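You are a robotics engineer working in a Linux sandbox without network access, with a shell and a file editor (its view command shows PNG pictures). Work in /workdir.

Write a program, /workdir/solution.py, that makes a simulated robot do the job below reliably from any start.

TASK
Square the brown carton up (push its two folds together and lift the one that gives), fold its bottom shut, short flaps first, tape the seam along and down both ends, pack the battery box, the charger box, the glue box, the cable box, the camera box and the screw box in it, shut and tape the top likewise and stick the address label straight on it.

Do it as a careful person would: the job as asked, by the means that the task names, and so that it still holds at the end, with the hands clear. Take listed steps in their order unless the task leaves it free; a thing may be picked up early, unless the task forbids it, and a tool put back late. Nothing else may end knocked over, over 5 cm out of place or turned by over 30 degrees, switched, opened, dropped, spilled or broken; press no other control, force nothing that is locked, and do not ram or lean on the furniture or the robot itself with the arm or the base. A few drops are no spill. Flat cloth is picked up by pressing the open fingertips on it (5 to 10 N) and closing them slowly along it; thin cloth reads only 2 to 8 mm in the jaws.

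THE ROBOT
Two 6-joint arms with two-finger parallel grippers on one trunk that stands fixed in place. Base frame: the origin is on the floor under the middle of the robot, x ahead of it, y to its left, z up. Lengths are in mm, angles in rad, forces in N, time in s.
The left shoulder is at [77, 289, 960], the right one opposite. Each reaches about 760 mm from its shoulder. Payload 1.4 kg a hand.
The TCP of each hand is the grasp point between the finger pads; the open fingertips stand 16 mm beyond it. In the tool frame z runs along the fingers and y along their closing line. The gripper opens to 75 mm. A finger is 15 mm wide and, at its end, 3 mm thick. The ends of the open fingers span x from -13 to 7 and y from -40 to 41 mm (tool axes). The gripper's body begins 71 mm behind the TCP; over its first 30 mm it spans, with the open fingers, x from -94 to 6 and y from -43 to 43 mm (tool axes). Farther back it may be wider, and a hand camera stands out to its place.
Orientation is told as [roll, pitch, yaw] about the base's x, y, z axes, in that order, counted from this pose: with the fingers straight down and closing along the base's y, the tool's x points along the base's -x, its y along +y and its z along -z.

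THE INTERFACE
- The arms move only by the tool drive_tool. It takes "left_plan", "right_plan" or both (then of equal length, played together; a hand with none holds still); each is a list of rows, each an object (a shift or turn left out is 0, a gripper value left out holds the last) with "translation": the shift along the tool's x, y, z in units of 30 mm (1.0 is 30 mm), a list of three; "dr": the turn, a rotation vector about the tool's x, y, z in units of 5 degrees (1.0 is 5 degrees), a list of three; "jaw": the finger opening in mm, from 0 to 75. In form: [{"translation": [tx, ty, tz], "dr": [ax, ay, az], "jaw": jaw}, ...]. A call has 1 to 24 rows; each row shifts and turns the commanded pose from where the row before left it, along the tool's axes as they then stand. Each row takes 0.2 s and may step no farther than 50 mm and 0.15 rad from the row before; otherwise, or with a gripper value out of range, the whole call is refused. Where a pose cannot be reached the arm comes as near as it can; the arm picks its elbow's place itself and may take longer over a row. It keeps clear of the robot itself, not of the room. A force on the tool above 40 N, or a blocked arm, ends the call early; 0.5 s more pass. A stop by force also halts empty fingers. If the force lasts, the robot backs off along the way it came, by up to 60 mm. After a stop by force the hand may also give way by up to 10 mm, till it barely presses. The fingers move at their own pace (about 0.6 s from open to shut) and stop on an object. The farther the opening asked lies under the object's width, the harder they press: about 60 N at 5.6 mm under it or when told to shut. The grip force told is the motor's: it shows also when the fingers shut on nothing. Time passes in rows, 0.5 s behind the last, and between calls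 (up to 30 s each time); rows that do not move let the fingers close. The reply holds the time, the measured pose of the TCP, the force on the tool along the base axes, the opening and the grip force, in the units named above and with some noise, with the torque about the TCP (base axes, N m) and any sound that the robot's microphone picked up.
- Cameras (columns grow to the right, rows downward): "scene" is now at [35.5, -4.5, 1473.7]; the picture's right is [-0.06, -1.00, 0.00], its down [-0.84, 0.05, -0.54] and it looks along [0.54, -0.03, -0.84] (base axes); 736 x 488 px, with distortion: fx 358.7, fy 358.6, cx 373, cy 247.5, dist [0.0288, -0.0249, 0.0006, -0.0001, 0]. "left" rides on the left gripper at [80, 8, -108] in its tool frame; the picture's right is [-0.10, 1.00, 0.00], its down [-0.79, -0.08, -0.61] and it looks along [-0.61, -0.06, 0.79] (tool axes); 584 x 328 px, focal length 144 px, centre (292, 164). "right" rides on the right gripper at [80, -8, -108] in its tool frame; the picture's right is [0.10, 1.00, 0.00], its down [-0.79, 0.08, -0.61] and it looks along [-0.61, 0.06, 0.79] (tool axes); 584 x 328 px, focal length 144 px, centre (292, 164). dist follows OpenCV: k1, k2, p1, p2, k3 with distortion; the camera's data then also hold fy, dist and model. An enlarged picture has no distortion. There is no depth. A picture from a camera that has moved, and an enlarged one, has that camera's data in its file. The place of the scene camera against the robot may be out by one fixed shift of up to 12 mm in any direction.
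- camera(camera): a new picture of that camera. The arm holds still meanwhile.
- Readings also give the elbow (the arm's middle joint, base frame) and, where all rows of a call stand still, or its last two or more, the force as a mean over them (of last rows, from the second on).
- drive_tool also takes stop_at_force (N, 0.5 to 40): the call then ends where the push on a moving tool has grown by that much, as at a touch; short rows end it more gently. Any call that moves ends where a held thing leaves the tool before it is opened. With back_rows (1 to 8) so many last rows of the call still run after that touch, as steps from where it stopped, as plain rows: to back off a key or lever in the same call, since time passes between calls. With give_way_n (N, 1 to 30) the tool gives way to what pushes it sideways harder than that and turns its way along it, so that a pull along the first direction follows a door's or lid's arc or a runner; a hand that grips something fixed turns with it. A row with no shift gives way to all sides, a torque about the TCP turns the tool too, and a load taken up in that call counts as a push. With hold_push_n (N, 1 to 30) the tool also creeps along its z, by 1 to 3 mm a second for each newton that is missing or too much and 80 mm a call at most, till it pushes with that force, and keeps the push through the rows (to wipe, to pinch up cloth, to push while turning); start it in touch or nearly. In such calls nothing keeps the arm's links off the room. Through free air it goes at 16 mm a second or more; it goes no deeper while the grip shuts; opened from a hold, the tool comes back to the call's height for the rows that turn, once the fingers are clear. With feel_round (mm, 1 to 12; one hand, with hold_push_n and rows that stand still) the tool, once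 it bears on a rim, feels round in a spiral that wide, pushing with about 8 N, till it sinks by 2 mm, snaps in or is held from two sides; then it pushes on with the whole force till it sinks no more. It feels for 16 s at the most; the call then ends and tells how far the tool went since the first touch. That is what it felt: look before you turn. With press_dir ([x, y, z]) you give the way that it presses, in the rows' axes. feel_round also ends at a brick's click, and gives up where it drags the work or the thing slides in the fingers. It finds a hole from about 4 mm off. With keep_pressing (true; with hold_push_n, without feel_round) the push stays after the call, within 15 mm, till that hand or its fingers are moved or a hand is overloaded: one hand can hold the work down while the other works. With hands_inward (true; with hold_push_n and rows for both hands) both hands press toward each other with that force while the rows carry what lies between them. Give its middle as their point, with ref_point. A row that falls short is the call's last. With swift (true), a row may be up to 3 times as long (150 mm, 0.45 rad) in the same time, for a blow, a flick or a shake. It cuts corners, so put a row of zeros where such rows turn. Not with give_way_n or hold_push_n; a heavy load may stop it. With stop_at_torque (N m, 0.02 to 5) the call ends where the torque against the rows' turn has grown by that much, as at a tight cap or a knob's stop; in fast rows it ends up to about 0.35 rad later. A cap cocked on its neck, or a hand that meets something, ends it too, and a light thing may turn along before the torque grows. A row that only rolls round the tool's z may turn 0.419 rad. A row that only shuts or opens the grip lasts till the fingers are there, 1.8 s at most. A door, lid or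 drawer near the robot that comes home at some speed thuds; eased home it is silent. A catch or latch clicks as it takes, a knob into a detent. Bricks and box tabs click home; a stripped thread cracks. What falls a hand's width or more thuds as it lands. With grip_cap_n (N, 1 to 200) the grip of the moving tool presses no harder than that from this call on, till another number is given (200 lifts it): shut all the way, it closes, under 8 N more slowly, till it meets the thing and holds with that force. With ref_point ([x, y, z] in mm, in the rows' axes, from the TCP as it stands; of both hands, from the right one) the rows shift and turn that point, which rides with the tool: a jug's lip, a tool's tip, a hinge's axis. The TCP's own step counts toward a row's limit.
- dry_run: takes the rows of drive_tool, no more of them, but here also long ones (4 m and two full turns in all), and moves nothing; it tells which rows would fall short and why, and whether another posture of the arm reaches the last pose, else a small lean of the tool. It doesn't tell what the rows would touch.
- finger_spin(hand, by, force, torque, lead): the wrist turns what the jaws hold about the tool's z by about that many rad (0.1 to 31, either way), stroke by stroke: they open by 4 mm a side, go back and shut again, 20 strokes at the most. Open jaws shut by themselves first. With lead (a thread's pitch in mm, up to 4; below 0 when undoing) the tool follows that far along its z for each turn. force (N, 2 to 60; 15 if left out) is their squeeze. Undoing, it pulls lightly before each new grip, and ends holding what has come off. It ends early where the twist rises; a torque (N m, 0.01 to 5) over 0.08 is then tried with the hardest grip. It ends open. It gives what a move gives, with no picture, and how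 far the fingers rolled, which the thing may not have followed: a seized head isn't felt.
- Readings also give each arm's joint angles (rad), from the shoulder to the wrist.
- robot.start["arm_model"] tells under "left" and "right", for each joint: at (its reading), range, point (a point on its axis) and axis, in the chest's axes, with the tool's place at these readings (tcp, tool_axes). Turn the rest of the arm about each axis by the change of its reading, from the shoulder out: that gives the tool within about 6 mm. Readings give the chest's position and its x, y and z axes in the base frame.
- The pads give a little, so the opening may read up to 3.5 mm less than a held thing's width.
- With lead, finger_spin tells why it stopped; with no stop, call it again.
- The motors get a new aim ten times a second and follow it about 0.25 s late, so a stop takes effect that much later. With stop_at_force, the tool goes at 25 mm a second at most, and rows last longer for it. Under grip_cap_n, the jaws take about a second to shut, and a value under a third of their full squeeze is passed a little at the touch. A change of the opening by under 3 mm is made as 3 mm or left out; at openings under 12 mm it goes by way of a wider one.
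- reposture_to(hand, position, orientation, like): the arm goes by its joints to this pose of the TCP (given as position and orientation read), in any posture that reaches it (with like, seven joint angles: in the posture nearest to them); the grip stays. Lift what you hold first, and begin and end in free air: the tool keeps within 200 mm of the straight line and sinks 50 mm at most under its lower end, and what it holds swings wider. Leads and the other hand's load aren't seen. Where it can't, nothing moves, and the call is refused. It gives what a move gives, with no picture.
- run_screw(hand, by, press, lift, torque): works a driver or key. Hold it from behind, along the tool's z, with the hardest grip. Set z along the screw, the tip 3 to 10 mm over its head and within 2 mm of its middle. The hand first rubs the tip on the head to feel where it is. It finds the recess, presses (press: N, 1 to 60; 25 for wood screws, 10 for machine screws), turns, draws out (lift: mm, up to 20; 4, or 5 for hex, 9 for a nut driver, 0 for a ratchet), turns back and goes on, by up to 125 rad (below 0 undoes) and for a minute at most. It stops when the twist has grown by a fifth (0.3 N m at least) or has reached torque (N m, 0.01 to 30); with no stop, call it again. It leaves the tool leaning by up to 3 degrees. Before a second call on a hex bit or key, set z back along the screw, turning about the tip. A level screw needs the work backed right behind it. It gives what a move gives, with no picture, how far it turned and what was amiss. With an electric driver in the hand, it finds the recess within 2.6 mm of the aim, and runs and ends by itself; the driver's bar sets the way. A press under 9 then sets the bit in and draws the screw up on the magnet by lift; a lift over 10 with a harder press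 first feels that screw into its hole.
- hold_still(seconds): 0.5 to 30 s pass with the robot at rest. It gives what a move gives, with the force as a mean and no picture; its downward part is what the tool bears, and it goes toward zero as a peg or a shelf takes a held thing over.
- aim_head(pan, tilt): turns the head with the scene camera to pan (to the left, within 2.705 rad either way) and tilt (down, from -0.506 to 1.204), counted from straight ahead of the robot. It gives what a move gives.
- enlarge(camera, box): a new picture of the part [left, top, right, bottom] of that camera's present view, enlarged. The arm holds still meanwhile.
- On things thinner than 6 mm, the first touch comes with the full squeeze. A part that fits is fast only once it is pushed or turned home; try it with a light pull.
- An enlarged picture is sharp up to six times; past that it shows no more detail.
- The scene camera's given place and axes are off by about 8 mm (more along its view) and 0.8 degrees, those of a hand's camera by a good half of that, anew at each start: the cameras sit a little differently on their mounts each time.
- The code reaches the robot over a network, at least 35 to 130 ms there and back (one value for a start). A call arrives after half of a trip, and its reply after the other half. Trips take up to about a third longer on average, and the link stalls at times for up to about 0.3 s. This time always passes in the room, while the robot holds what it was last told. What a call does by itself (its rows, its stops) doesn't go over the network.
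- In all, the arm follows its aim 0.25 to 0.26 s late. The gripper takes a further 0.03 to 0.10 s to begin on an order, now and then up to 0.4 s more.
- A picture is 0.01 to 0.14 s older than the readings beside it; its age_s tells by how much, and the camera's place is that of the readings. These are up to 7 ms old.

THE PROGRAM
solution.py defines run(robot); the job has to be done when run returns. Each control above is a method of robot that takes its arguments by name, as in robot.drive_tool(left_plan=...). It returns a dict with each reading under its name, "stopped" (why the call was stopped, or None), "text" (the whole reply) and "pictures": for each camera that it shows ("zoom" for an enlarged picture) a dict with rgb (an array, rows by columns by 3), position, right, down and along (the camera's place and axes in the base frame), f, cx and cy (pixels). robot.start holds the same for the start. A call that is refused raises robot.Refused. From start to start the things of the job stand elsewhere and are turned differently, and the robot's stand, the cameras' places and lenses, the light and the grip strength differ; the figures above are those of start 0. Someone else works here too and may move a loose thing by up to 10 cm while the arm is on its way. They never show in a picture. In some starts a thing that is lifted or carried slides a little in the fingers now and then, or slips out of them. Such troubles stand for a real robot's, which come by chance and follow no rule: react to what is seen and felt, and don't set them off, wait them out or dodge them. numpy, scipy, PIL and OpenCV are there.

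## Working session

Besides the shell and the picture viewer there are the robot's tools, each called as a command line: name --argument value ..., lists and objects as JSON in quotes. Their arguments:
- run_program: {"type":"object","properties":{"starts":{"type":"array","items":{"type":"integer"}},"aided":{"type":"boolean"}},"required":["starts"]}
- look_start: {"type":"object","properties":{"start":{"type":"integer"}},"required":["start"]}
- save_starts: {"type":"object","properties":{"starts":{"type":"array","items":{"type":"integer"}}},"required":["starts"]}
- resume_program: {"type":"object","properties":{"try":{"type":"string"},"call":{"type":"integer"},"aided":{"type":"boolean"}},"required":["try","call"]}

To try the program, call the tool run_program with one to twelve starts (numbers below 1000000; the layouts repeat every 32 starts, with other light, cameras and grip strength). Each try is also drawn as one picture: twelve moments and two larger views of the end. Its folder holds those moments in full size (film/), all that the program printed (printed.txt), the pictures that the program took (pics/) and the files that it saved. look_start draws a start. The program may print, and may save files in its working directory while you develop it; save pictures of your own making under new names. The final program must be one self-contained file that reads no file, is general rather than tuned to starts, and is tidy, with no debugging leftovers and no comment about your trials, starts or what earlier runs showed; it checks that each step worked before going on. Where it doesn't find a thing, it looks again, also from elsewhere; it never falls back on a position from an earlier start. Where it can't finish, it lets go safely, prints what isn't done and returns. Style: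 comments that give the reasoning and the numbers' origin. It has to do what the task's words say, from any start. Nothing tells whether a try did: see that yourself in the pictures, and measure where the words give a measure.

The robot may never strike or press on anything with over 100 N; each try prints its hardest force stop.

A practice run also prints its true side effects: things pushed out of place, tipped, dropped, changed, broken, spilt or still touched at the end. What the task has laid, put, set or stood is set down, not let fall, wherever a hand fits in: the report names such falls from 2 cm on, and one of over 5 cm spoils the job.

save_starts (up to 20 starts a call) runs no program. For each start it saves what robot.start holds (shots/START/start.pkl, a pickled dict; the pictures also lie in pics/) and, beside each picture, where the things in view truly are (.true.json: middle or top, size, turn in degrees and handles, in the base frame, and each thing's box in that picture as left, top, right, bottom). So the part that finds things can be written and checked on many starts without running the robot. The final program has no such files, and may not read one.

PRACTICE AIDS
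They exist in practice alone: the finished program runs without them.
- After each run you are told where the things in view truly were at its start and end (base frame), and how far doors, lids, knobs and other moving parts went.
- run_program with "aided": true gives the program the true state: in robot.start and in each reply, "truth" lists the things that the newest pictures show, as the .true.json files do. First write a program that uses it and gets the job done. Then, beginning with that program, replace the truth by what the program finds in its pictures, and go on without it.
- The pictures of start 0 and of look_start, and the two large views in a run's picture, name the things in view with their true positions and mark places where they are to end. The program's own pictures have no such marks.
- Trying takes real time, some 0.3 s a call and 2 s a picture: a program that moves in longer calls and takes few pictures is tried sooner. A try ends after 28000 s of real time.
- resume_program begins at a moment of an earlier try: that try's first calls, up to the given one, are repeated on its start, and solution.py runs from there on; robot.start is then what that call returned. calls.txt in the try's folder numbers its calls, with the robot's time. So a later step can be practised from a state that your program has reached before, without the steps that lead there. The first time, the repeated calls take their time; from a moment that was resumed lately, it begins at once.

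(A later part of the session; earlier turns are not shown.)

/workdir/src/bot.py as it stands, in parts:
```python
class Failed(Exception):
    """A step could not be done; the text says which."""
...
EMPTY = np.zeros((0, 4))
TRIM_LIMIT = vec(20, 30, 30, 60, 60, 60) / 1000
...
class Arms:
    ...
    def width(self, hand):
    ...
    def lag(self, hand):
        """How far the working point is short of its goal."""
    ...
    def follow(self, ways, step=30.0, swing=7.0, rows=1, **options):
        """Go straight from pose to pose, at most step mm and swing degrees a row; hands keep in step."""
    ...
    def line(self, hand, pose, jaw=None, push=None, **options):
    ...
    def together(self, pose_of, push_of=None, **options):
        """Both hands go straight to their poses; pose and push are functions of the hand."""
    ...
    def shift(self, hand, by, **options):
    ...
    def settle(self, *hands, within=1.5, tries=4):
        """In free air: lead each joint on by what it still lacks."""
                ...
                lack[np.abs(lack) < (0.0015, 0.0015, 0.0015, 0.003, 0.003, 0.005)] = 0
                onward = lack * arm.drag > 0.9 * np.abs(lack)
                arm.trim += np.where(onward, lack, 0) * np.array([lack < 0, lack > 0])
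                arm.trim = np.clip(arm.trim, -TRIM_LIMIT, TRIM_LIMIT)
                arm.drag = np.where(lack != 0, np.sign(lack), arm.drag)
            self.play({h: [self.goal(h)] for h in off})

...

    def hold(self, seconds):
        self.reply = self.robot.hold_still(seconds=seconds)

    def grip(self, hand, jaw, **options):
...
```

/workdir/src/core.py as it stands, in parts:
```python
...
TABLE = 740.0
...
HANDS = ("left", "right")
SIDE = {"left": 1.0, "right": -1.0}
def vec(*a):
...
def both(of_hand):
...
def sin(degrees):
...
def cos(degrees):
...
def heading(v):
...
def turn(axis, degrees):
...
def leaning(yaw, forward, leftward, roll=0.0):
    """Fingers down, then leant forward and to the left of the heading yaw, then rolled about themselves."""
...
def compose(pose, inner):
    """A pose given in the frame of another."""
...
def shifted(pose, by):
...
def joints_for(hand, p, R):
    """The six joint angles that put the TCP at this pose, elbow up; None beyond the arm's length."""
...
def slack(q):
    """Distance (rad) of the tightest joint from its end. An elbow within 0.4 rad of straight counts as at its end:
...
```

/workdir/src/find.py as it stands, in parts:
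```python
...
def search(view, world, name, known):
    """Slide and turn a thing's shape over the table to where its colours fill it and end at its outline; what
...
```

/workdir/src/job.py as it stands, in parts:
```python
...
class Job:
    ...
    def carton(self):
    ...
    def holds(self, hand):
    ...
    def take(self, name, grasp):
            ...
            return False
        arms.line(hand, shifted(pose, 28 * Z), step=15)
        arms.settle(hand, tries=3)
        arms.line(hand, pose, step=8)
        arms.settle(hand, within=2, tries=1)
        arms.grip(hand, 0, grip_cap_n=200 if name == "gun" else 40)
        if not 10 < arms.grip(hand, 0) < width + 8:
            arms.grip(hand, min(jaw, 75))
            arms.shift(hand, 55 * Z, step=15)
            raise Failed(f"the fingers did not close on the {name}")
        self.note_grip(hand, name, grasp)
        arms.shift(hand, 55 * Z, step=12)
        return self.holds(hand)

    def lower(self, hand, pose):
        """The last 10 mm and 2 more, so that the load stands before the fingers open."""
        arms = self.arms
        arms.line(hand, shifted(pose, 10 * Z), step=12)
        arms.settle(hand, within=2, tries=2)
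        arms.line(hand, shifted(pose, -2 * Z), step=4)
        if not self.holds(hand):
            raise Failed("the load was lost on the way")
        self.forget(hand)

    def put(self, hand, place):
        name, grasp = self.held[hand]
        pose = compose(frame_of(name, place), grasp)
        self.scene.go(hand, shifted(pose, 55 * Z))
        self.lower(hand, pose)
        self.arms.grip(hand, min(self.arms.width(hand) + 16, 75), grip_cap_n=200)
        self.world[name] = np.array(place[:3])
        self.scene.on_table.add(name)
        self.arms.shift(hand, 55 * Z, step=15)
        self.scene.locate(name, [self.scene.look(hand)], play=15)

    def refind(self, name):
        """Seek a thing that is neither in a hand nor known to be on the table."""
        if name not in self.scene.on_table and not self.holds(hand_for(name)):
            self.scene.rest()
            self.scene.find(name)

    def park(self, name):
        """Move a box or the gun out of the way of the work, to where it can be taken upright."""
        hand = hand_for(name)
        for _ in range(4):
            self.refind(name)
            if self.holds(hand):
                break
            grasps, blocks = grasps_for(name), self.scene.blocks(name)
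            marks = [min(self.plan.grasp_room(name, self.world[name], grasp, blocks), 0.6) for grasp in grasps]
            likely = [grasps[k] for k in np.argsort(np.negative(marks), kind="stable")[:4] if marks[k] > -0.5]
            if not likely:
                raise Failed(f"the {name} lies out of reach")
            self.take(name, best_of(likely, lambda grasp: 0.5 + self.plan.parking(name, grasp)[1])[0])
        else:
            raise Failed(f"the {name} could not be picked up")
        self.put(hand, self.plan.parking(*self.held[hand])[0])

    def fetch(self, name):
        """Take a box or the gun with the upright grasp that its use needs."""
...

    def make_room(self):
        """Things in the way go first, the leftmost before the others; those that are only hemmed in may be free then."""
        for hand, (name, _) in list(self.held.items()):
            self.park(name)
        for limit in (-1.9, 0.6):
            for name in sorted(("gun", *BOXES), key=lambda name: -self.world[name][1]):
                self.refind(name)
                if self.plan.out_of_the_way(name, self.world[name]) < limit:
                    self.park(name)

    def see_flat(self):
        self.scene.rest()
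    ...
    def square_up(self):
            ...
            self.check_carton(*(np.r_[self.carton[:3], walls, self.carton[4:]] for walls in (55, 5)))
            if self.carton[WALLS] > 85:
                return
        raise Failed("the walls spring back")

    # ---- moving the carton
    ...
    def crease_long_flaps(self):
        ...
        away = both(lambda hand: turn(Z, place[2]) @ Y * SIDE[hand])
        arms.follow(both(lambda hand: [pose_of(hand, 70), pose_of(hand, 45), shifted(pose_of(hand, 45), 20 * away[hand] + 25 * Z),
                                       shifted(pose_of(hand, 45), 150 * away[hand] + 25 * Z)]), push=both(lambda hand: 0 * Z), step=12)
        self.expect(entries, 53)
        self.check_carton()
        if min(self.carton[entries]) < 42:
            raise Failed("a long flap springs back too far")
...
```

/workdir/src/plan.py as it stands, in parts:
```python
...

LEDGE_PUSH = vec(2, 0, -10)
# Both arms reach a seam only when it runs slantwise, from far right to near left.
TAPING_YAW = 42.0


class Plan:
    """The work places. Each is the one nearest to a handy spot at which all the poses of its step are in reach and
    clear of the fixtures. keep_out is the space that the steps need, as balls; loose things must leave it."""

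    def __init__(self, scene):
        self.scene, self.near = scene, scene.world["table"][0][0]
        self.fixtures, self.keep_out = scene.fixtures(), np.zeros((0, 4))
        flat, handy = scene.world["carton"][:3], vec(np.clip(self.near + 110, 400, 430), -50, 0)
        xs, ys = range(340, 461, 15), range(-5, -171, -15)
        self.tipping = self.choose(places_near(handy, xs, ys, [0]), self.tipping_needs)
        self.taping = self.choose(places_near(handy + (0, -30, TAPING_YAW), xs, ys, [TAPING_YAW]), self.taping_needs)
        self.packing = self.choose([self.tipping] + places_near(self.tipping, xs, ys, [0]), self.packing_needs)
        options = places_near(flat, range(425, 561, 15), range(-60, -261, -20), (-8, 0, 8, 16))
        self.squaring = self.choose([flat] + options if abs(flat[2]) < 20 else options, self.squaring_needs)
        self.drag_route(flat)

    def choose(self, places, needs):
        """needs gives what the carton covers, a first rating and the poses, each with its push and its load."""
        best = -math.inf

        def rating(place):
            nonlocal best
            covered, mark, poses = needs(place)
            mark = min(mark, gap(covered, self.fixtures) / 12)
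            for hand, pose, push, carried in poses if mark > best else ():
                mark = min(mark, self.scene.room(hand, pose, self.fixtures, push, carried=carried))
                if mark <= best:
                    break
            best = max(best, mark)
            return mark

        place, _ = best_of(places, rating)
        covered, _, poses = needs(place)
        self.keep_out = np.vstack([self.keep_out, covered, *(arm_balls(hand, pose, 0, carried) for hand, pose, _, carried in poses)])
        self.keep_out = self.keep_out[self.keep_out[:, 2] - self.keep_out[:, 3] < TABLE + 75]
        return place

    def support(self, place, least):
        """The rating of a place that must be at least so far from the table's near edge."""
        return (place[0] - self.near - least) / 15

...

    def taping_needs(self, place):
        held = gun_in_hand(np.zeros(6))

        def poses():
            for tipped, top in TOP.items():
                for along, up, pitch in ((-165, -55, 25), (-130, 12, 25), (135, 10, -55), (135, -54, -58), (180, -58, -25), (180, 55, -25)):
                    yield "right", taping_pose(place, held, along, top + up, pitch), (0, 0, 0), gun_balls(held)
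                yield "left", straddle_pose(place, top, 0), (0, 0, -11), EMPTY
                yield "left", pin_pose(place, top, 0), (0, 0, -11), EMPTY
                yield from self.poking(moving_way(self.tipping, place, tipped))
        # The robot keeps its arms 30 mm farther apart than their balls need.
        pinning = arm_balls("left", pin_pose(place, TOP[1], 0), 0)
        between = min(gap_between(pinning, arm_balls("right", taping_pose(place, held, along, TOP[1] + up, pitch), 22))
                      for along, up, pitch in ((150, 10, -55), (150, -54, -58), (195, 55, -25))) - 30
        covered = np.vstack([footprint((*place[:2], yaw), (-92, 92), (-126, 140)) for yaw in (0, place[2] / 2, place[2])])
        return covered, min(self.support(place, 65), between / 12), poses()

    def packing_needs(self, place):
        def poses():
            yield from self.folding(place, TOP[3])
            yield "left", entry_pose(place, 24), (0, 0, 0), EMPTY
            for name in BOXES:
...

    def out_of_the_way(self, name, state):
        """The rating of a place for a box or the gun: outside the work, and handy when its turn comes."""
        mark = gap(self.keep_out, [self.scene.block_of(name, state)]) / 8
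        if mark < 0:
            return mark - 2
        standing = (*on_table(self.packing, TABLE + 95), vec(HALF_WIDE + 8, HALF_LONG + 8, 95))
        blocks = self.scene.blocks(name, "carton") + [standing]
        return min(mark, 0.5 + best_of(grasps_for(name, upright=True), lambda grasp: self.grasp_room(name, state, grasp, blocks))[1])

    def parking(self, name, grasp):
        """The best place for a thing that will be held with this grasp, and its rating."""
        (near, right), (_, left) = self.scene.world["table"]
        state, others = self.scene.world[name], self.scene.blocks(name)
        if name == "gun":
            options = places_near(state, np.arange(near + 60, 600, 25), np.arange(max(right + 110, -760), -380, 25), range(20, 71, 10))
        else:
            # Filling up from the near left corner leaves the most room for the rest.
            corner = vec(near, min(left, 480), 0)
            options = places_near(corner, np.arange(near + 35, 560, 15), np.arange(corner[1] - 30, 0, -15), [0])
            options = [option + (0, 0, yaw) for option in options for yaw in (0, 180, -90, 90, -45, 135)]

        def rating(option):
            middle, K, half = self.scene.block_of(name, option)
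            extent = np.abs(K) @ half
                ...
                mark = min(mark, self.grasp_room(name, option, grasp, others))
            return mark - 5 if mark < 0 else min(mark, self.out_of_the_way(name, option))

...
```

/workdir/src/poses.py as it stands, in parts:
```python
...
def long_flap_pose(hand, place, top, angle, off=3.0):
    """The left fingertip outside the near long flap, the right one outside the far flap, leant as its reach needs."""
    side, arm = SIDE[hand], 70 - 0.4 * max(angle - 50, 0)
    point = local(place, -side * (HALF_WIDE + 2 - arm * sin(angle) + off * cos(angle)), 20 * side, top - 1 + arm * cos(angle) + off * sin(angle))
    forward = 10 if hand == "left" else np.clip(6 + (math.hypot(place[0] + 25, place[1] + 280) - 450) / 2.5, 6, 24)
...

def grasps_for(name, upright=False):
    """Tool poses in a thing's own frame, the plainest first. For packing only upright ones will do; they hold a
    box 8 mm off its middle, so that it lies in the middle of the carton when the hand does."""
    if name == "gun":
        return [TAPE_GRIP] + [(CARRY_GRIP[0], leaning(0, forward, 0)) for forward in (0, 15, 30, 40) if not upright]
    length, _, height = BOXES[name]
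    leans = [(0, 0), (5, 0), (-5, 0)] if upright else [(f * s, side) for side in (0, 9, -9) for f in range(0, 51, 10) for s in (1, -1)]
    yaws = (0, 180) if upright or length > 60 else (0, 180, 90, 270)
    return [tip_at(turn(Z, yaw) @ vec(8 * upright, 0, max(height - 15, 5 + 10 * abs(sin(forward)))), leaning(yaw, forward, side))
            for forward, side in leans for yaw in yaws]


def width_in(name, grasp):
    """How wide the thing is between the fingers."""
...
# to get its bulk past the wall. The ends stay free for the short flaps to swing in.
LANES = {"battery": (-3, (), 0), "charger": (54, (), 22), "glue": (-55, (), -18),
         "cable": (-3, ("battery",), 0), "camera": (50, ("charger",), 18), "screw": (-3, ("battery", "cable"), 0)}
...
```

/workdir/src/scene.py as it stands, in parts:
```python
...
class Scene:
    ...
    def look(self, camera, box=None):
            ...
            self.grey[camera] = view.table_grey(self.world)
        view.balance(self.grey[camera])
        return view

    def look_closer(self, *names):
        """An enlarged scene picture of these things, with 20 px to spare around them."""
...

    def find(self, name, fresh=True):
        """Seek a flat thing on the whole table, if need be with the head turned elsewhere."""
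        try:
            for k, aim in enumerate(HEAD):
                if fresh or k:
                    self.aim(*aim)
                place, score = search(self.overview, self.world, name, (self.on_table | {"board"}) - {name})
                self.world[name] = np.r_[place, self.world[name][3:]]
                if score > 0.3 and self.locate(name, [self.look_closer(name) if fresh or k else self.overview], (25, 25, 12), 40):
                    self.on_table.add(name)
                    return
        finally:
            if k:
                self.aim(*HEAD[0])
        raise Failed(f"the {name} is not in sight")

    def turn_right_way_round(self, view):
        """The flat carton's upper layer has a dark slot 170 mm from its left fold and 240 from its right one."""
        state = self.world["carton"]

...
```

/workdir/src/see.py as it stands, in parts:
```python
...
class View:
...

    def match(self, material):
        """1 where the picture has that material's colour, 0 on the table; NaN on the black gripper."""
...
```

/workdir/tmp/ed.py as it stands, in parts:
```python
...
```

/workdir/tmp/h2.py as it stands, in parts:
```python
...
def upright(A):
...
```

```bash
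cd /workdir && cat > tmp/q7.py <<'E'
exec(open('tmp/q6.py').read().split('def marks')[0])
for place in (vec(415,-110,42),vec(430,-110,42),vec(400,-110,42)):
  for tipped,top in TOP.items():
    for along,up,pitch in ((-190,-20,25),(-165,-55,25),(-130,12,25),(135,10,-55),(135,-54,-58),(160,-54,-58),(185,-55,-45),(205,-58,-25),(205,55,-25)):
        pose=taping_pose(place,held,along,top+up,pitch);q=joints_for('right',*pose)
        b=arm_balls('right',pose,22)
        gs=[[gap(x[None],[s]) for x in b] for s in STAND]
        print(place,tipped,along,up,pitch,f'slack {slack(q):.2f}',[(round(min(g)),int(np.argmin(g))-len(b),b[np.argmin(g)]) for g in gs])
E
python3 tmp/q7.py
```

```text
[ 415. -110.   42.] 1 -190 -20 25 slack 0.46 [(52, -9, array([  79., -307.,  960.,   50.])), (234, -9, array([  79., -307.,  960.,   50.]))]
[ 415. -110.   42.] 1 -165 -55 25 slack 0.48 [(52, -9, array([  79., -306.,  960.,   50.])), (234, -9, array([  79., -306.,  960.,   50.]))]
[ 415. -110.   42.] 1 -130 12 25 slack 0.53 [(52, -9, array([  79., -305.,  960.,   50.])), (233, -9, array([  79., -305.,  960.,   50.]))]
[ 415. -110.   42.] 1 135 10 -55 slack 0.74 [(52, -9, array([  61., -280.,  960.,   50.])), (58, -4, array([  76.,  -61., 1105.,   40.]))]
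[ 415. -110.   42.] 1 135 -54 -58 slack 0.46 [(52, -9, array([  61., -280.,  960.,   50.])), (53, -4, array([  72.,  -55., 1031.,   40.]))]
[ 415. -110.   42.] 1 160 -54 -58 slack 0.48 [(52, -9, array([  60., -280.,  960.,   50.])), (39, -3, array([  59.,   37., 1031.,   40.]))]
[ 415. -110.   42.] 1 185 -55 -45 slack 0.64 [(52, -9, array([  61., -280.,  960.,   50.])), (47, -4, array([  67.,  -48., 1068.,   40.]))]
[ 415. -110.   42.] 1 205 -58 -25 slack 0.65 [(52, -9, array([  63., -280.,  960.,   50.])), (83, -4, array([  94.,  -88., 1104.,   40.]))]
[ 415. -110.   42.] 1 205 55 -25 slack 0.86 [(52, -9, array([  63., -280.,  960.,   50.])), (83, -4, array([  94.,  -88., 1217.,   40.]))]
[ 415. -110.   42.] 3 -190 -20 25 slack 0.46 [(52, -9, array([  79., -307.,  960.,   50.])), (234, -9, array([  79., -307.,  960.,   50.]))]
[ 415. -110.   42.] 3 -165 -55 25 slack 0.48 [(52, -9, array([  79., -306.,  960.,   50.])), (234, -9, array([  79., -306.,  960.,   50.]))]
[ 415. -110.   42.] 3 -130 12 25 slack 0.53 [(52, -9, array([  79., -305.,  960.,   50.])), (233, -9, array([  79., -305.,  960.,   50.]))]
[ 415. -110.   42.] 3 135 10 -55 slack 0.41 [(52, -9, array([  61., -280.,  960.,   50.])), (58, -4, array([  76.,  -61., 1021.,   40.]))]
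[ 415. -110.   42.] 3 135 -54 -58 slack 0.07 [(15, -13, array([188., -25., 880.,  22.])), (53, -4, array([ 72., -55., 948.,  40.]))]
[ 415. -110.   42.] 3 160 -54 -58 slack 0.12 [(4, -13, array([171.,  -6., 880.,  22.])), (39, -3, array([ 59.,  37., 948.,  40.]))]
[ 415. -110.   42.] 3 185 -55 -45 slack 0.26 [(17, -13, array([169.,  -4., 895.,  22.])), (47, -4, array([ 67., -48., 985.,  40.]))]
[ 415. -110.   42.] 3 205 -58 -25 slack 0.38 [(31, -13, array([182., -18., 906.,  22.])), (83, -4, array([  94.,  -88., 1021.,   40.]))]
[ 415. -110.   42.] 3 205 55 -25 slack 0.73 [(52, -9, array([  63., -280.,  960.,   50.])), (83, -4, array([  94.,  -88., 1134.,   40.]))]
[ 430. -110.   42.] 1 -190 -20 25 slack 0.47 [(52, -9, array([  79., -307.,  960.,   50.])), (234, -9, array([  79., -307.,  960.,   50.]))]
[ 430. -110.   42.] 1 -165 -55 25 slack 0.49 [(52, -9, array([  79., -306.,  960.,   50.])), (234, -9, array([  79., -306.,  960.,   50.]))]
[ 430. -110.   42.] 1 -130 12 25 slack 0.54 [(52, -9, array([  79., -305.,  960.,   50.])), (233, -9, array([  79., -305.,  960.,   50.]))]
[ 430. -110.   42.] 1 135 10 -55 slack 0.74 [(52, -9, array([  62., -280.,  960.,   50.])), (70, -4, array([  88.,  -61., 1105.,   40.]))]
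[ 430. -110.   42.] 1 135 -54 -58 slack 0.46 [(52, -9, array([  62., -280.,  960.,   50.])), (64, -4, array([  83.,  -55., 1031.,   40.]))]
[ 430. -110.   42.] 1 160 -54 -58 slack 0.48 [(52, -9, array([  61., -280.,  960.,   50.])), (51, -4, array([  71.,  -37., 1031.,   40.]))]
[ 430. -110.   42.] 1 185 -55 -45 slack 0.64 [(52, -9, array([  61., -280.,  960.,   50.])), (58, -4, array([  78.,  -48., 1068.,   40.]))]
[ 430. -110.   42.] 1 205 -58 -25 slack 0.66 [(52, -9, array([  64., -280.,  960.,   50.])), (94, -4, array([ 105.,  -87., 1104.,   40.]))]
[ 430. -110.   42.] 1 205 55 -25 slack 0.91 [(52, -9, array([  64., -280.,  960.,   50.])), (94, -4, array([ 105.,  -87., 1217.,   40.]))]
[ 430. -110.   42.] 3 -190 -20 25 slack 0.47 [(52, -9, array([  79., -307.,  960.,   50.])), (234, -9, array([  79., -307.,  960.,   50.]))]
[ 430. -110.   42.] 3 -165 -55 25 slack 0.49 [(52, -9, array([  79., -306.,  960.,   50.])), (234, -9, array([  79., -306.,  960.,   50.]))]
[ 430. -110.   42.] 3 -130 12 25 slack 0.54 [(52, -9, array([  79., -305.,  960.,   50.])), (233, -9, array([  79., -305.,  960.,   50.]))]
[ 430. -110.   42.] 3 135 10 -55 slack 0.41 [(52, -9, array([  62., -280.,  960.,   50.])), (70, -4, array([  88.,  -61., 1021.,   40.]))]
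[ 430. -110.   42.] 3 135 -54 -58 slack 0.08 [(28, -13, array([203., -25., 880.,  22.])), (64, -4, array([ 83., -55., 948.,  40.]))]
[ 430. -110.   42.] 3 160 -54 -58 slack 0.12 [(14, -13, array([186.,  -6., 880.,  22.])), (50, -5, array([  70.,  -61., 1006.,   42.]))]
[ 430. -110.   42.] 3 185 -55 -45 slack 0.26 [(23, -13, array([184.,  -4., 895.,  22.])), (58, -4, array([ 78., -48., 985.,  40.]))]
[ 430. -110.   42.] 3 205 -58 -25 slack 0.38 [(39, -13, array([197., -18., 906.,  22.])), (94, -4, array([ 105.,  -87., 1021.,   40.]))]
[ 430. -110.   42.] 3 205 55 -25 slack 0.74 [(52, -9, array([  64., -280.,  960.,   50.])), (94, -4, array([ 105.,  -87., 1134.,   40.]))]
[ 400. -110.   42.] 1 -190 -20 25 slack 0.45 [(52, -9, array([  79., -307.,  960.,   50.])), (235, -9, array([  79., -307.,  960.,   50.]))]
[ 400. -110.   42.] 1 -165 -55 25 slack 0.47 [(52, -9, array([  79., -306.,  960.,   50.])), (234, -9, array([  79., -306.,  960.,   50.]))]
[ 400. -110.   42.] 1 -130 12 25 slack 0.52 [(52, -9, array([  79., -306.,  960.,   50.])), (234, -9, array([  79., -306.,  960.,   50.]))]
[ 400. -110.   42.] 1 135 10 -55 slack 0.72 [(52, -9, array([  60., -280.,  960.,   50.])), (46, -3, array([  66.,   12., 1105.,   40.]))]
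[ 400. -110.   42.] 1 135 -54 -58 slack 0.46 [(52, -9, array([  60., -280.,  960.,   50.])), (40, -3, array([  60.,   19., 1031.,   40.]))]
[ 400. -110.   42.] 1 160 -54 -58 slack 0.48 [(52, -9, array([  59., -280.,  960.,   50.])), (24, -3, array([  44.,   37., 1031.,   40.]))]
[ 400. -110.   42.] 1 185 -55 -45 slack 0.64 [(52, -9, array([  60., -280.,  960.,   50.])), (34, -3, array([  54.,   26., 1068.,   40.]))]
[ 400. -110.   42.] 1 205 -58 -25 slack 0.64 [(52, -9, array([  62., -280.,  960.,   50.])), (70, -3, array([  90.,  -15., 1104.,   40.]))]
[ 400. -110.   42.] 1 205 55 -25 slack 0.80 [(52, -9, array([  62., -280.,  960.,   50.])), (70, -3, array([  90.,  -15., 1217.,   40.]))]
[ 400. -110.   42.] 3 -190 -20 25 slack 0.45 [(52, -9, array([  79., -307.,  960.,   50.])), (235, -9, array([  79., -307.,  960.,   50.]))]
[ 400. -110.   42.] 3 -165 -55 25 slack 0.47 [(52, -9, array([  79., -306.,  960.,   50.])), (234, -9, array([  79., -306.,  960.,   50.]))]
[ 400. -110.   42.] 3 -130 12 25 slack 0.52 [(52, -9, array([  79., -306.,  960.,   50.])), (234, -9, array([  79., -306.,  960.,   50.]))]
[ 400. -110.   42.] 3 135 10 -55 slack 0.41 [(52, -9, array([  60., -280.,  960.,   50.])), (46, -3, array([  66.,   12., 1021.,   40.]))]
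[ 400. -110.   42.] 3 135 -54 -58 slack 0.07 [(5, -13, array([173., -25., 880.,  22.])), (40, -3, array([ 60.,  19., 948.,  40.]))]
[ 400. -110.   42.] 3 160 -54 -58 slack 0.12 [(0, -13, array([156.,  -6., 880.,  22.])), (24, -3, array([ 44.,  37., 948.,  40.]))]
[ 400. -110.   42.] 3 185 -55 -45 slack 0.26 [(15, -13, array([154.,  -4., 895.,  22.])), (34, -3, array([ 54.,  26., 985.,  40.]))]
[ 400. -110.   42.] 3 205 -58 -25 slack 0.38 [(27, -13, array([167., -18., 906.,  22.])), (70, -3, array([  90.,  -15., 1021.,   40.]))]
[ 400. -110.   42.] 3 205 55 -25 slack 0.73 [(52, -9, array([  62., -280.,  960.,   50.])), (70, -3, array([  90.,  -15., 1134.,   40.]))]
```

```bash
cd /workdir && cat > tmp/e1.py <<'E'
exec(open('tmp/ed.py').read())
# packing grasp
between('poses','def grasps_for','def width_in','''def grasps_for(name, upright=False):
    """Tool poses in a thing's own frame, the plainest first. For packing only nearly upright ones will do; they hold
    a box 18 mm off its middle, so that the hand's bulk and its camera both fit between the carton's ends."""
    if name == "gun":
        return [TAPE_GRIP] + [(CARRY_GRIP[0], leaning(0, forward, 0)) for forward in (0, 15, 30, 40) if not upright]
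    length, _, height = BOXES[name]
    leans = [(10, 0)] if upright else [(f * s, side) for side in (0, 9, -9) for f in range(0, 51, 10) for s in (1, -1)]
    yaws = (0, 180) if upright or length > 60 else (0, 180, 90, 270)
    return [tip_at(turn(Z, yaw) @ vec(18 * upright, 0, max(height - 15, 5 + 10 * abs(sin(forward)))), leaning(yaw, forward, side))
            for forward, side in leans for yaw in yaws]


''')
sub('poses','"glue": (-55, (), -18)','"glue": (-55, (), -14)')
sub('poses','''    side, arm = SIDE[hand], 70 - 0.4 * max(angle - 50, 0)
    point = local(place, -side * (HALF_WIDE + 2 - arm * sin(angle) + off * cos(angle)), 20 * side, top''','''    side, arm = SIDE[hand], 70 - 0.2 * max(angle - 50, 0)
    point = local(place, -side * (HALF_WIDE + 2 - arm * sin(angle) + off * cos(angle)), -20, top''')
sub('job','''        arms.follow(both(lambda hand: [pose_of(hand, 70), pose_of(hand, 45), shifted(pose_of(hand, 45), 20 * away[hand] + 25 * Z),
                                       shifted(pose_of(hand, 45), 150 * away[hand] + 25 * Z)]), push=both(lambda hand: 0 * Z), step=12)''',
'''        arms.together(lambda hand: pose_of(hand, 90), lambda hand: 0 * Z, rows=2)
        arms.follow(both(lambda hand: [pose_of(hand, 70), pose_of(hand, 50, 8), pose_of(hand, 30, 15),
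                                       shifted(pose_of(hand, 30, 15), 150 * away[hand] + 30 * Z)]), step=12)''')
sub('job','if min(self.carton[entries]) < 42:','if min(self.carton[entries]) < 30:')
# bearing
sub('bot','''    def hold(self, seconds):''','''    def bear(self, hand, pose, push, **options):
        """Press down on something. The goal then goes to the height at which the hand has come to rest, so that it
        presses with just that push."""
        self.line(hand, pose, push=push, **options)
        for _ in range(2):
            self.shift(hand, -np.clip(self.lag(hand)[2], -8, 8) * Z, rows=2)

    def hold(self, seconds):''')
E
python3 tmp/e1.py; grep -n "pack" runs/064_start26/log.txt | head; sed -n '/pack the battery/,$p' runs/064_start26/log.txt | cut -c1-200 | head -90
```

```text
435:[401  718] ===== pack the battery box
436:[401  718] > pack battery
482:[445  784] ===== pack the charger box
483:[445  784] > pack charger
508:[468  821]  EXC pack Failed('a move was cut short (stopped in row 5 (left hand): the held thing left the tool; the commanded pose is now the measured one)')
513:[471  826] > pack charger
547:[507  877]  EXC pack Failed('the charger is not in sight')
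552:[510  880] > pack charger
555:[520  887]  EXC pack Failed('the charger is not in sight')
[401  718] ===== pack the battery box
[401  718] > pack battery
[402  718]  FIT carton 0.99 [402] [385.  -94.6  -0.6  89.7  90.   77.   87.   90.2   0.1   3.7   0.2   1.9   3. ] | true inside [387.0, -99.0, 748.0] -91.0 rw=90 rt=-0 
[402  718]  > carry
[403  722]   m19 l:[385  67 809] lag[1 2 2] P[0 0 0] w0 
[404  726]   m14 r:[ 386 -256  810] lag[-2 -2  1] P[0 0 0] w0 
[406  726]   FIT carton 0.66 [405, 406] [383.5 -93.8  -0.6  89.9  90.   77.   87.   90.2   0.1   3.7   0.2   1.9   3. ] | true inside [387.0, -99.0, 748.0] -91.0 lb=92 lw=90 lt=0 rb=90 rw=90 rt=-0 
[407  726]   m1 l:[384  43 809] lag[1 3 2] P[0 0 0] w0 r:[ 383 -232  808] lag[-1 -2  3] P[0 0 0] w0 
[408  727]   m1 l:[383  44 808] lag[2 2 2] P[0 0 0] w0 r:[ 383 -234  811] lag[-1  0 -1] P[0 0 0] w0 
[409  728]   m1 l:[385  46 809] lag[0 0 1] P[0 0 0] w0 
[410  729]   m3 l:[383  31 808] lag[2 0 2] P[0 0 0] w0 r:[ 382 -218  812] lag[ 0 -1 -2] P[0 0 0] w0 
[411  731]   m4 l:[382  25 811] lag[3 4 0] P[  0 -10   0] w0 r:[ 382 -214  814] lag[ 0 -2 -4] P[ 0 10  0] w0 
[412  732]   m1 l:[381  27 816] lag[4 3 2] P[  0 -10   1] w0 r:[ 382 -213  821] lag[ 0 -4 -3] P[ 0 10  1] w0 
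[413  732]   m2 l:[376  38 818] lag[1 2 0] P[  0 -10   1] w0 r:[ 376 -202  821] lag[ 0 -4 -4] P[ 0 10  1] w0 
[414  733]   m2 l:[370  51 816] lag[0 1 1] P[  0 -10   1] w0 r:[ 369 -190  822] lag[ 0 -5 -4] P[ 0 10  1] w0 
[415  734]   m2 l:[361  60 817] lag[2 2 1] P[  0 -10   1] w0 r:[ 362 -180  822] lag[ 0 -4 -4] P[ 0 10  1] w0 
[416  735]   m2 l:[354  72 816] lag[1 1 1] P[  0 -10   1] w0 r:[ 356 -169  821] lag[-1 -4 -4] P[ 0 10  1] w0 
[417  736]   m1 l:[352  73 810] lag[3 0 1] P[  0 -10   0] w0 r:[ 353 -168  812] lag[ 2 -5 -2] P[ 0 10  0] w0 
[418  738]   m4 l:[354  76 807] lag[ 1 -3  3] P[0 0 0] w0 r:[ 354 -173  807] lag[1 0 4] P[0 0 0] w0 
[419  739]   m5 l:[355 112 811] lag[ 0  1 -1] P[0 0 0] w0 r:[ 357 -212  809] lag[-2 -1  1] P[0 0 0] w0 
[420  743]  m17 l:[152 540 984] lag[0 3 0] P[0 0 0] w0 
[421  747]  m15 r:[ 151 -543  982] lag[0 0 2] P[0 0 0] w0 
[422  747]  FIT carton 0.99 [422] [356.7 -47.1  -0.3  89.7  90.   71.1  87.   90.2   0.2   3.7   0.1   1.7   3. ] | true inside [358.0, -51.0, 748.0] -90.0 rt=-0 
[422  747]  > take battery
[423  749]   m8 l:[233 380 798] lag[-1  2  2] P[0 0 0] w75 
[424  749]   FIT battery 1.00 [424] [233.2 373.8  90.4] | true [237.0, 371.0, 749.0] 90.0 tilt 0 @424
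[425  750]   m2 l:[232 379 771] lag[1 2 2] P[0 0 0] w75 
[426  751]   m1 l:[231 380 771] lag[2 2 2] P[0 0 0] w75 
[427  752]   m1 l:[235 383 773] lag[-2 -1  0] P[0 0 0] w75 
[428  752]   m1 l:[230 379 772] lag[3 3 1] P[0 0 0] w75 
[429  754]   m4 l:[231 380 745] lag[2 1 0] P[0 0 0] w75 
[430  754]   m1 l:[236 385 745] lag[-3 -3  0] P[0 0 0] w75 
[431  757]   m1 l:[238 386 744] lag[-5 -4  1] P[0 0 0] w52 
[432  758]   m1 l:[238 386 744] lag[-5 -4  1] P[0 0 0] w52 
[433  759]   m5 l:[234 382 801] lag[-1  0 -1] P[0 0 0] w52 
[434  765]  m24 l:[399 218 921] lag[ -42 -277   50] P[0 0 0] w52 
[435  770]  m24 l:[353 -64 970] lag[4 5 1] P[0 0 0] w52 
[436  771]  m1 l:[354 -61 968] lag[2 2 3] P[0 0 0] w52 
[437  772]  m1 l:[356 -60 969] lag[1 1 3] P[0 0 0] w52 
[438  775]  m12 l:[350 -55 791] lag[ 4 -1  5] P[0 0 0] w52 
[439  776]  m3 l:[354 -61 767] lag[ 0  5 -5] P[0 0 0] w52 
[440  776]  m1 l:[358 -61 766] lag[-4  6 -3] P[0 0 0] w52 
[441  777]  m1 l:[359 -61 766] lag[-5  6 -4] P[0 0 0] w52 
[442  778]  m3 l:[365 -69 761] lag[-11  14 -11] P[0 0 0] w52 
[443  779]  m1 l:[365 -69 761] lag[-11  14 -11] P[0 0 0] w61 
[444  781]  m6 l:[352 -51 793] lag[ 2 -4  3] P[0 0 0] w61 
[445  784]  m9 l:[357 -57 974] lag[ 0 -2 -2] P[0 0 0] w61 
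[445  784] ===== pack the charger box
[445  784] > pack charger
[446  789]  m24 l:[197 535 986] lag[-45   7  -2] P[0 0 0] w0 
[447  790]  m2 l:[150 540 985] lag[ 2  3 -1] P[0 0 0] w0 
[448  790]  FIT carton 0.99 [448] [353.5 -50.5   1.7  89.6  90.   66.5  87.   90.2   0.2   3.7   0.6   1.8   3. ] | true inside [355.0, -55.0, 748.0] -89.0 rt=0 
[448  790]  > take charger
[449  793]   m10 l:[312 305 812] lag[2 1 2] P[0 0 0] w70 
[450  793]   FIT charger 1.00 [450] [309.7 298.1  62.7] | true [313.0, 295.0, 757.0] 63.0 tilt 0 @450
[451  794]   m2 l:[312 304 786] lag[2 1 1] P[0 0 0] w70 
[452  794]   m1 l:[312 305 786] lag[2 0 1] P[0 0 0] w70 
[453  795]   m1 l:[313 305 786] lag[0 0 1] P[0 0 0] w70 
[454  797]   m4 l:[310 305 758] lag[3 0 1] P[0 0 0] w70 
[455  798]   m1 l:[311 305 758] lag[2 1 1] P[0 0 0] w70 
[456  799]   m1 l:[313 306 759] lag[1 0 0] P[0 0 0] w45 
[457  800]   m1 l:[313 306 759] lag[1 0 0] P[0 0 0] w45 
[458  801]   m5 l:[314 307 813] lag[ 0 -2  1] P[0 0 0] w45 
[459  807]  m24 l:[380 113 962] lag[ -26 -176    9] P[0 0 0] w45 
[460  811]  m18 l:[352 -65 970] lag[2 3 2] P[0 0 0] w45 
[461  812]  m1 l:[353 -64 970] lag[0 1 2] P[0 0 0] w45 
[462  815]  m11 l:[388 -60 807] lag[4 2 6] P[0 0 0] w45 
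[463  816]  m3 l:[396 -57 794] lag[  4   0 -11] P[0 0 0] w45 
[464  817]  m1 l:[398 -58 792] lag[ 2  1 -9] P[0 0 0] w46 
[465  818]  m1 l:[399 -58 792] lag[ 2  1 -8] P[0 0 0] w46 
[466  819]  m3 l:[400 -58 791] lag[  1   1 -20] P[0 0 0] w46 
[467  820]  m1 l:[407 -65 778] lag[-7  8 -7] P[0 0 0] w56 
[468  821]  m6 l:[395 -58 796] lag[0 0 0] P[0 0 0] w54 stopped in row 5 (left hand): the held thing left the tool; the commanded pose is now the measured one
[468  821]  EXC pack Failed('a move was cut short (stopped in row 5 (left hand): the held thing left the tool; the commanded pose is now the measured one)')
[468  821] > back_off
[469  823]  m3 l:[394 -58 795] lag[1 0 1] P[0 0 0] w54 r:[ 151 -546  986] lag[0 1 0] P[0 0 0] w0 
[470  824]  m6 l:[383 -55 862] lag[ 0 -2  2] P[0 0 0] w54 
[471  826]  m4 r:[ 152 -548 1019] lag[-1  4  7] P[0 0 0] w0 
[471  826] > pack charger
[472  831]  m24 l:[216 539 973] lag[-64   3  11] P[0 0 0] w0 
[473  832]  m3 l:[151 542 982] lag[0 0 2] P[0 0 0] w0 
[474  833]  m2 r:[ 152 -543  979] lag[-1  1  5] P[0 0 0] w0 
[475  833]  FIT carton 0.00 [475] [351.2 -39.8   6.7  89.7  90.   66.5  87.   90.2   1.4   3.7   0.6   1.8   3. ] | true inside [395.0, 207.0, 748.0] -77.0 lb=90 lw=90 lt=-1 bt=0 
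[477  834]  FIT carton 0.34 [477] [346.9 284.4 -46.1 120.7  90.   66.4  86.7  90.5  17.4   3.2  -1.8   0.5   3. ] | true inside [395.0, 207.0, 748.0] -77.0 lb=90 lw=90 lt=-1 bt=0 
[477  834]  FIT carton 0.24 [477] [341.3 223.4 -29.3  82.1  90.   66.2  86.9  90.2  -5.9   4.9  -2.8  -5.2   3. ] | true inside [395.0, 207.0, 748.0] -77.0 lb=90 lw=90 lt=-1 bt=0 
[477  834]  FIT carton 0.58 [477] [383.8 212.2   8.6  86.7  90.   64.6  86.   90.2  -2.   -0.8   5.4  -4.    3. ] | true inside [395.0, 207.0, 748.0] -77.0 lb=90 lw=90 lt=-1 bt=0 
[477  834]  FIT carton 0.99 [477] [391.9 211.   13.1  89.6  90.   66.4  84.7  90.2  -0.4   1.7   6.1  -0.3   3. ] | true inside [395.0, 207.0, 748.0] -77.0 lb=90 lw=90 lt=-1 bt=0 
[477  834]  FIT carton 0.99 [477] [392.  211.   13.1  89.6  90.   66.4  85.8  90.2  -0.3   1.7   5.5  -0.3   3. ] | true inside [395.0, 207.0, 748.0] -77.0 lb=90 lw=90 lt=-1 bt=0 
[477  834]  FIT carton 0.94 [477] [390.1 217.8  13.1  87.3  90.   66.5  83.2  90.2   1.3  -0.3  -1.5  -0.5   3. ] | true inside [395.0, 207.0, 748.0] -77.0 lb=90 lw=90 lt=-1 bt=0 
[477  834]  FIT carton 0.32 [477] [377.4 250.1  42.4  82.6  90.   66.5  87.   90.5   0.9   0.1  -4.1   2.8   3. ] | true inside [395.0, 207.0, 748.0] -77.0 lb=90 lw=90 lt=-1 bt=0 
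```

```bash
cd /workdir && cat > tmp/e2.py <<'E'
exec(open('tmp/ed.py').read())
# settle learns from overshoot too
sub('bot','''                onward = lack * arm.drag > 0.9 * np.abs(lack)
                arm.trim += np.where(onward, lack, 0) * np.array([lack < 0, lack > 0])
                arm.trim = np.clip(arm.trim, -TRIM_LIMIT, TRIM_LIMIT)
''','''                arm.trim = np.clip(arm.trim + lack * np.array([arm.drag < -0.9, arm.drag > 0.9]), -TRIM_LIMIT, TRIM_LIMIT)
''')
# arms hidden in scene pictures
sub('see','''    def match(self, material):''','''    def hide(self, balls, world):
        """Leave out what these balls cover."""
        p, axes = self.camera(world)
        radii = (balls[:, 3] + 8) * self.focal[0] / ((balls[:, :3] - p) @ axes[:, 2])
        cover = np.zeros(self.light.shape, np.uint8)
        for middle, radius in zip(self.pixels(balls[:, :3], world), radii):
            if np.all(np.abs(middle) < 5000):
                cv2.circle(cover, tuple(map(int, middle)), int(radius), 1, -1)
        self.light[cover > 0] = self.tint[cover > 0] = np.nan

    def match(self, material):''')
sub('scene','''        view.balance(self.grey[camera])
''','''        view.balance(self.grey[camera])
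        if camera == "scene":
            view.hide(np.vstack([arm_balls(hand, self.arms.pose(hand), self.arms.width(hand)) for hand in HANDS]), self.world)
''')
between('scene','''    def find(self''','''    def turn_right_way_round''','''    def find(self, name, fresh=True):
        """Seek a flat thing on the whole table, if need be with the head turned elsewhere."""
        for aim in HEAD:
            fresh = fresh or aim != HEAD[0]
            if fresh:
                self.aim(*aim)
            place, score = search(self.overview, self.world, name, (self.on_table | {"board"}) - {name})
            self.world[name] = np.r_[place, self.world[name][3:]]
            found = score > 0.3 and self.locate(name, [self.look_closer(name) if fresh else self.overview], (25, 25, 12), 40)
            if found:
                break
        if aim != HEAD[0]:
            self.aim(*HEAD[0])
        if not found:
            self.on_table.discard(name)
            raise Failed(f"the {name} is not in sight")
        self.on_table.add(name)

''')
# plan
between('plan','''class Plan''','''    def support''','''class Plan:
    """The work places. Each is the one nearest to a handy spot at which all the poses of its step are in reach and
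    clear of the fixtures. keep_out is the space that the steps need, as balls; loose things must leave it."""

    def __init__(self, scene):
        self.scene, self.near = scene, scene.world["table"][0][0]
        self.fixtures, self.keep_out = scene.fixtures(), np.zeros((0, 4))
        flat, handy = scene.world["carton"][:3], vec(np.clip(self.near + 110, 400, 430), -50, 0)
        xs, ys = range(340, 461, 15), range(-5, -171, -15)
        self.tipping = self.choose(places_near(handy, xs, ys, [0]), self.tipping_needs)
        # Both arms reach a seam only when it runs slantwise, from far right to near left.
        self.taping = self.choose(places_near(vec(430, -105, 44), range(400, 451, 10), range(-75, -136, -10), (41, 44, 47)), self.taping_needs)
        self.packing = self.choose([self.tipping] + places_near(self.tipping, xs, ys, [0]), self.packing_needs)
        self.keep_out_when_square = self.keep_out
        options = places_near(flat, range(425, 561, 15), range(-60, -261, -20), (-8, 0, 8, 16))
        self.squaring = self.choose([flat] + options if abs(flat[2]) < 20 else options, self.squaring_needs)
        self.drag_route(flat)

    def choose(self, places, needs):
        """needs gives what the carton covers, a first rating and the poses, each with its push and its load."""
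        best = -math.inf

        def rating(place):
            nonlocal best
            covered, mark, poses = needs(place)
            mark = min(mark, gap(covered, self.fixtures) / 12)
            for hand, pose, push, carried in poses if mark > best else ():
                mark = min(mark, self.scene.room(hand, pose, self.fixtures, push, carried=carried))
                if mark <= best:
                    break
            best = max(best, mark)
            return mark

        place, _ = best_of(places, rating)
        covered, _, poses = needs(place)
        self.keep_out = np.vstack([self.keep_out, covered, *(arm_balls(hand, pose, 0, carried) for hand, pose, _, carried in poses)])
        self.keep_out = self.keep_out[self.keep_out[:, 2] - self.keep_out[:, 3] < TABLE + 75]
        return place

''')
sub('plan','''LEDGE_PUSH = vec(2, 0, -10)
# Both arms reach a seam only when it runs slantwise, from far right to near left.
TAPING_YAW = 42.0
''','''LEDGE_PUSH, PIN_PUSH = vec(2, 0, -10), vec(0, -3, -13)
''')
between('plan','''    def taping_needs''','''    def packing_needs''','''    def taping_needs(self, place):
        """The roller pushes the carton along by up to 25 mm, so the last wall may stand at 160."""
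        held = gun_in_hand(np.zeros(6))
        leaving = ((160, 10, -55), (160, -54, -58), (205, -58, -25), (205, 55, -25))

        def poses():
            for tipped, top in TOP.items():
                for along, up, pitch in ((-165, -55, 25), (-130, 12, 25), *leaving):
                    yield "right", taping_pose(place, held, along, top + up, pitch), (0, 0, 0), gun_balls(held)
                for pose_of in (straddle_pose, pin_pose):
                    yield "left", pose_of(place, top, 0), turn(Z, place[2]) @ PIN_PUSH, EMPTY
                yield from self.poking(moving_way(self.tipping, place, tipped))

        # The robot keeps its arms 25 mm farther apart than their balls need; the gun may come 10 mm into them.
        pinning, between = arm_balls("left", pin_pose(place, TOP[1], 0), 0), math.inf
        for pose in (taping_pose(place, held, along, TOP[1] + up, pitch) for along, up, pitch in leaving):
            between = min(between, gap_between(pinning, arm_balls("right", pose, 22)) - 25, gap_between(pinning, gun_balls(compose(pose, held))) + 10)
        covered = np.vstack([footprint((*place[:2], yaw), (-92, 92), (-126, 150)) for yaw in (0, place[2] / 2, place[2])])
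        return covered, min(self.support(place, 65), between / 12), poses()

''')
between('plan','''    def out_of_the_way''','''        def rating(option):''','''    def out_of_the_way(self, name, state):
        """The rating of a place for a box or the gun: below 0 in the way of the work, 0.3 or more outside it, the
        more the better it can be taken upright when its turn comes."""
        mark = gap(self.keep_out, [self.scene.block_of(name, state)]) / 8
        if mark < 0.3:
            return mark - 0.3
        standing = (*on_table(self.packing, TABLE + 95), vec(HALF_WIDE + 8, HALF_LONG + 8, 95))
        blocks = self.scene.blocks(name, "carton") + [standing]
        return np.clip(0.5 + best_of(grasps_for(name, upright=True), lambda grasp: self.grasp_room(name, state, grasp, blocks))[1], 0.3, mark)

    def parking(self, name, grasp):
        """The best place for a thing that will be held with this grasp, and its rating."""
        (near, right), (_, left) = self.scene.world["table"]
        state, others = self.scene.world[name], self.scene.blocks(name)
        if name == "gun":
            options = places_near(state, np.arange(near + 60, 690, 30), np.arange(max(right + 110, -760), -330, 30), range(-10, 101, 15))
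        else:
            # Filling up from the near left corner leaves the most room for the rest.
            corner = vec(near, min(left, 480), 0)
            options = places_near(corner, np.arange(near + 35, 560, 15), np.arange(corner[1] - 30, 0, -15), [0])
            options = [option + (0, 0, yaw) for option in options for yaw in (0, 180, -90, 90, -45, 135)]

''')
sub('plan','return mark - 5 if mark < 0 else','return mark - 100 if mark < 0 else')
# job
between('job','''        arms.line(hand, shifted(pose, 28 * Z), step=15)''','''    def refind''','''        arms.line(hand, shifted(pose, 28 * Z), step=15)
        arms.settle(hand, tries=3)
        arms.line(hand, pose, step=8)
        arms.settle(hand, within=3, tries=1)
        # The fingers centre the thing between them; any other miss stays in the grasp.
        miss = pose[1].T @ (arms.pose(hand)[0] - pose[0]) * (1, 0, 1)
        arms.grip(hand, 0, grip_cap_n=200 if name == "gun" else 40)
        if not 10 < arms.grip(hand, 0) < width + 8:
            arms.grip(hand, min(jaw, 75))
            arms.shift(hand, 55 * Z, step=15)
            raise Failed(f"the fingers did not close on the {name}")
        self.note_grip(hand, name, shifted(grasp, grasp[1] @ miss))
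        arms.shift(hand, 55 * Z, step=12)
        return self.holds(hand)

    def set_down(self, hand, pose, opening):
        """From just above to 2 mm lower than the pose, so that the load stands before the fingers open."""
        self.arms.line(hand, shifted(pose, -2 * Z), step=4)
        if not self.holds(hand):
            raise Failed("the load was lost on the way")
        self.forget(hand)
        self.arms.grip(hand, min(self.arms.width(hand) + opening, 75), grip_cap_n=200)

    def put(self, hand, place):
        name, grasp = self.held[hand]
        pose = compose(frame_of(name, place), grasp)
        self.scene.go(hand, shifted(pose, 55 * Z))
        self.arms.line(hand, shifted(pose, 14 * Z), step=12)
        self.arms.settle(hand, within=2.5, tries=2)
        self.set_down(hand, pose, 16)
        self.world[name] = np.array(place[:3])
        self.scene.on_table.add(name)
        self.arms.shift(hand, 55 * Z, step=15)
        self.scene.locate(name, [self.scene.look(hand)], play=15)

    def draw_in(self, name):
        """A box that is too far off to grasp is drawn toward the shoulder by a fingertip that presses on it."""
        arms, scene, blocks = self.arms, self.scene, self.scene.blocks(name)
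        (start, K), up = frame_of(name, self.world[name]), BOXES[name][2] * Z
        facing = heading(start - vec(60, 300, 0))

        def stops(length, aside, lean, roll):
            way = [start - t * length * turn(Z, facing + aside) @ X for t in (0, 0.33, 0.67, 1)]
            return way, [tip_at(point + up, leaning(facing, lean, 0, roll)) for point in way]

        def rating(option):
            way, poses = stops(*option)
            return min(*(gap(box_balls(name, (point, K)), blocks) / 8 for point in way[1:]), *(scene.room("left", pose, blocks) for pose in poses))

        option, mark = best_of(itertools.product((100, 70, 45), (0, 25, -25, 50, -50), (40, 50, 58), (70, -70)), rating)
        if mark < -0.3:
            raise Failed(f"the {name} lies out of reach")
        poses = stops(*option)[1]
        scene.go("left", shifted(poses[0], 40 * Z), jaw=0)
        arms.line("left", shifted(poses[0], 12 * Z), step=12)
        arms.settle("left", within=2.5, tries=2)
        arms.bear("left", poses[0], -3 * Z, step=4)
        arms.shift("left", poses[-1][0] - poses[0][0], step=8)
        arms.shift("left", 35 * Z, push=0 * Z, step=9)
        self.world[name] = np.r_[stops(*option)[0][-1][:2], self.world[name][2]]
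        if not scene.locate(name, [scene.look("left")], (15, 15, 15)):
            scene.on_table.discard(name)

''')
between('job','''    def park(self''','''    def fetch''','''    def park(self, name):
        """Move a box or the gun out of the way of the work, if possible to where it can be taken upright."""
        hand = hand_for(name)
        for _ in range(6):
            self.refind(name)
            if self.holds(hand):
                return self.put(hand, self.plan.parking(*self.held[hand])[0])
            grasps, blocks = grasps_for(name), self.scene.blocks(name)
            marks = [min(self.plan.grasp_room(name, self.world[name], grasp, blocks), 0.6) for grasp in grasps]
            likely = [grasps[k] for k in np.argsort(np.negative(marks), kind="stable")[:4] if marks[k] > 0]
            if likely:
                self.take(name, best_of(likely, lambda grasp: 0.4 + self.plan.parking(name, grasp)[1])[0])
            elif name in BOXES:
                self.draw_in(name)
        raise Failed(f"the {name} could not be picked up")

''')
between('job','''    def make_room''','''    def see_flat''','''    def make_room(self):
        """Things in the way go first, the leftmost before the others; then the boxes that cannot be taken upright."""
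        for name, _ in list(self.held.values()):
            self.park(name)
        for limit, names in ((0, ("gun", *BOXES)), (0.6, BOXES)):
            for name in sorted(names, key=lambda name: -self.world[name][1]):
                self.refind(name)
                if self.plan.out_of_the_way(name, self.world[name]) < limit:
                    self.park(name)

''')
sub('job','''            if self.carton[WALLS] > 85:
                return
''','''            if self.carton[WALLS] > 85:
                self.plan.keep_out = self.plan.keep_out_when_square
                return
''')
E
python3 tmp/e2.py && OMP_NUM_THREADS=1 python3 -W ignore tmp/kin.py 0 3 5 10 13 15 18 23 28 30 31 20
```

```text
multiprocessing.pool.RemoteTraceback: 
"""
Traceback (most recent call last):
  File "/workdir/tmp/kin.py", line 88, in go
    try: step()
         ~~~~^^
  File "/workdir/src/job.py", line 535, in pack
    self.lower("left", inside)
    ^^^^^^^^^^
AttributeError: 'Job' object has no attribute 'lower'
"""

The above exception was the direct cause of the following exception:

Traceback (most recent call last):
  File "/workdir/tmp/kin.py", line 103, in <module>
    for text,im in (mp.Pool(2).imap(go,N) if len(N)>1 else map(go,N)): print(text,flush=True);ims.append(im)
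                    ^^^^^^^^^^^^^^^^^^^^^^^^^^^^^^^^^^^^^^^^^^^^^^^^
AttributeError: 'Job' object has no attribute 'lower'
```

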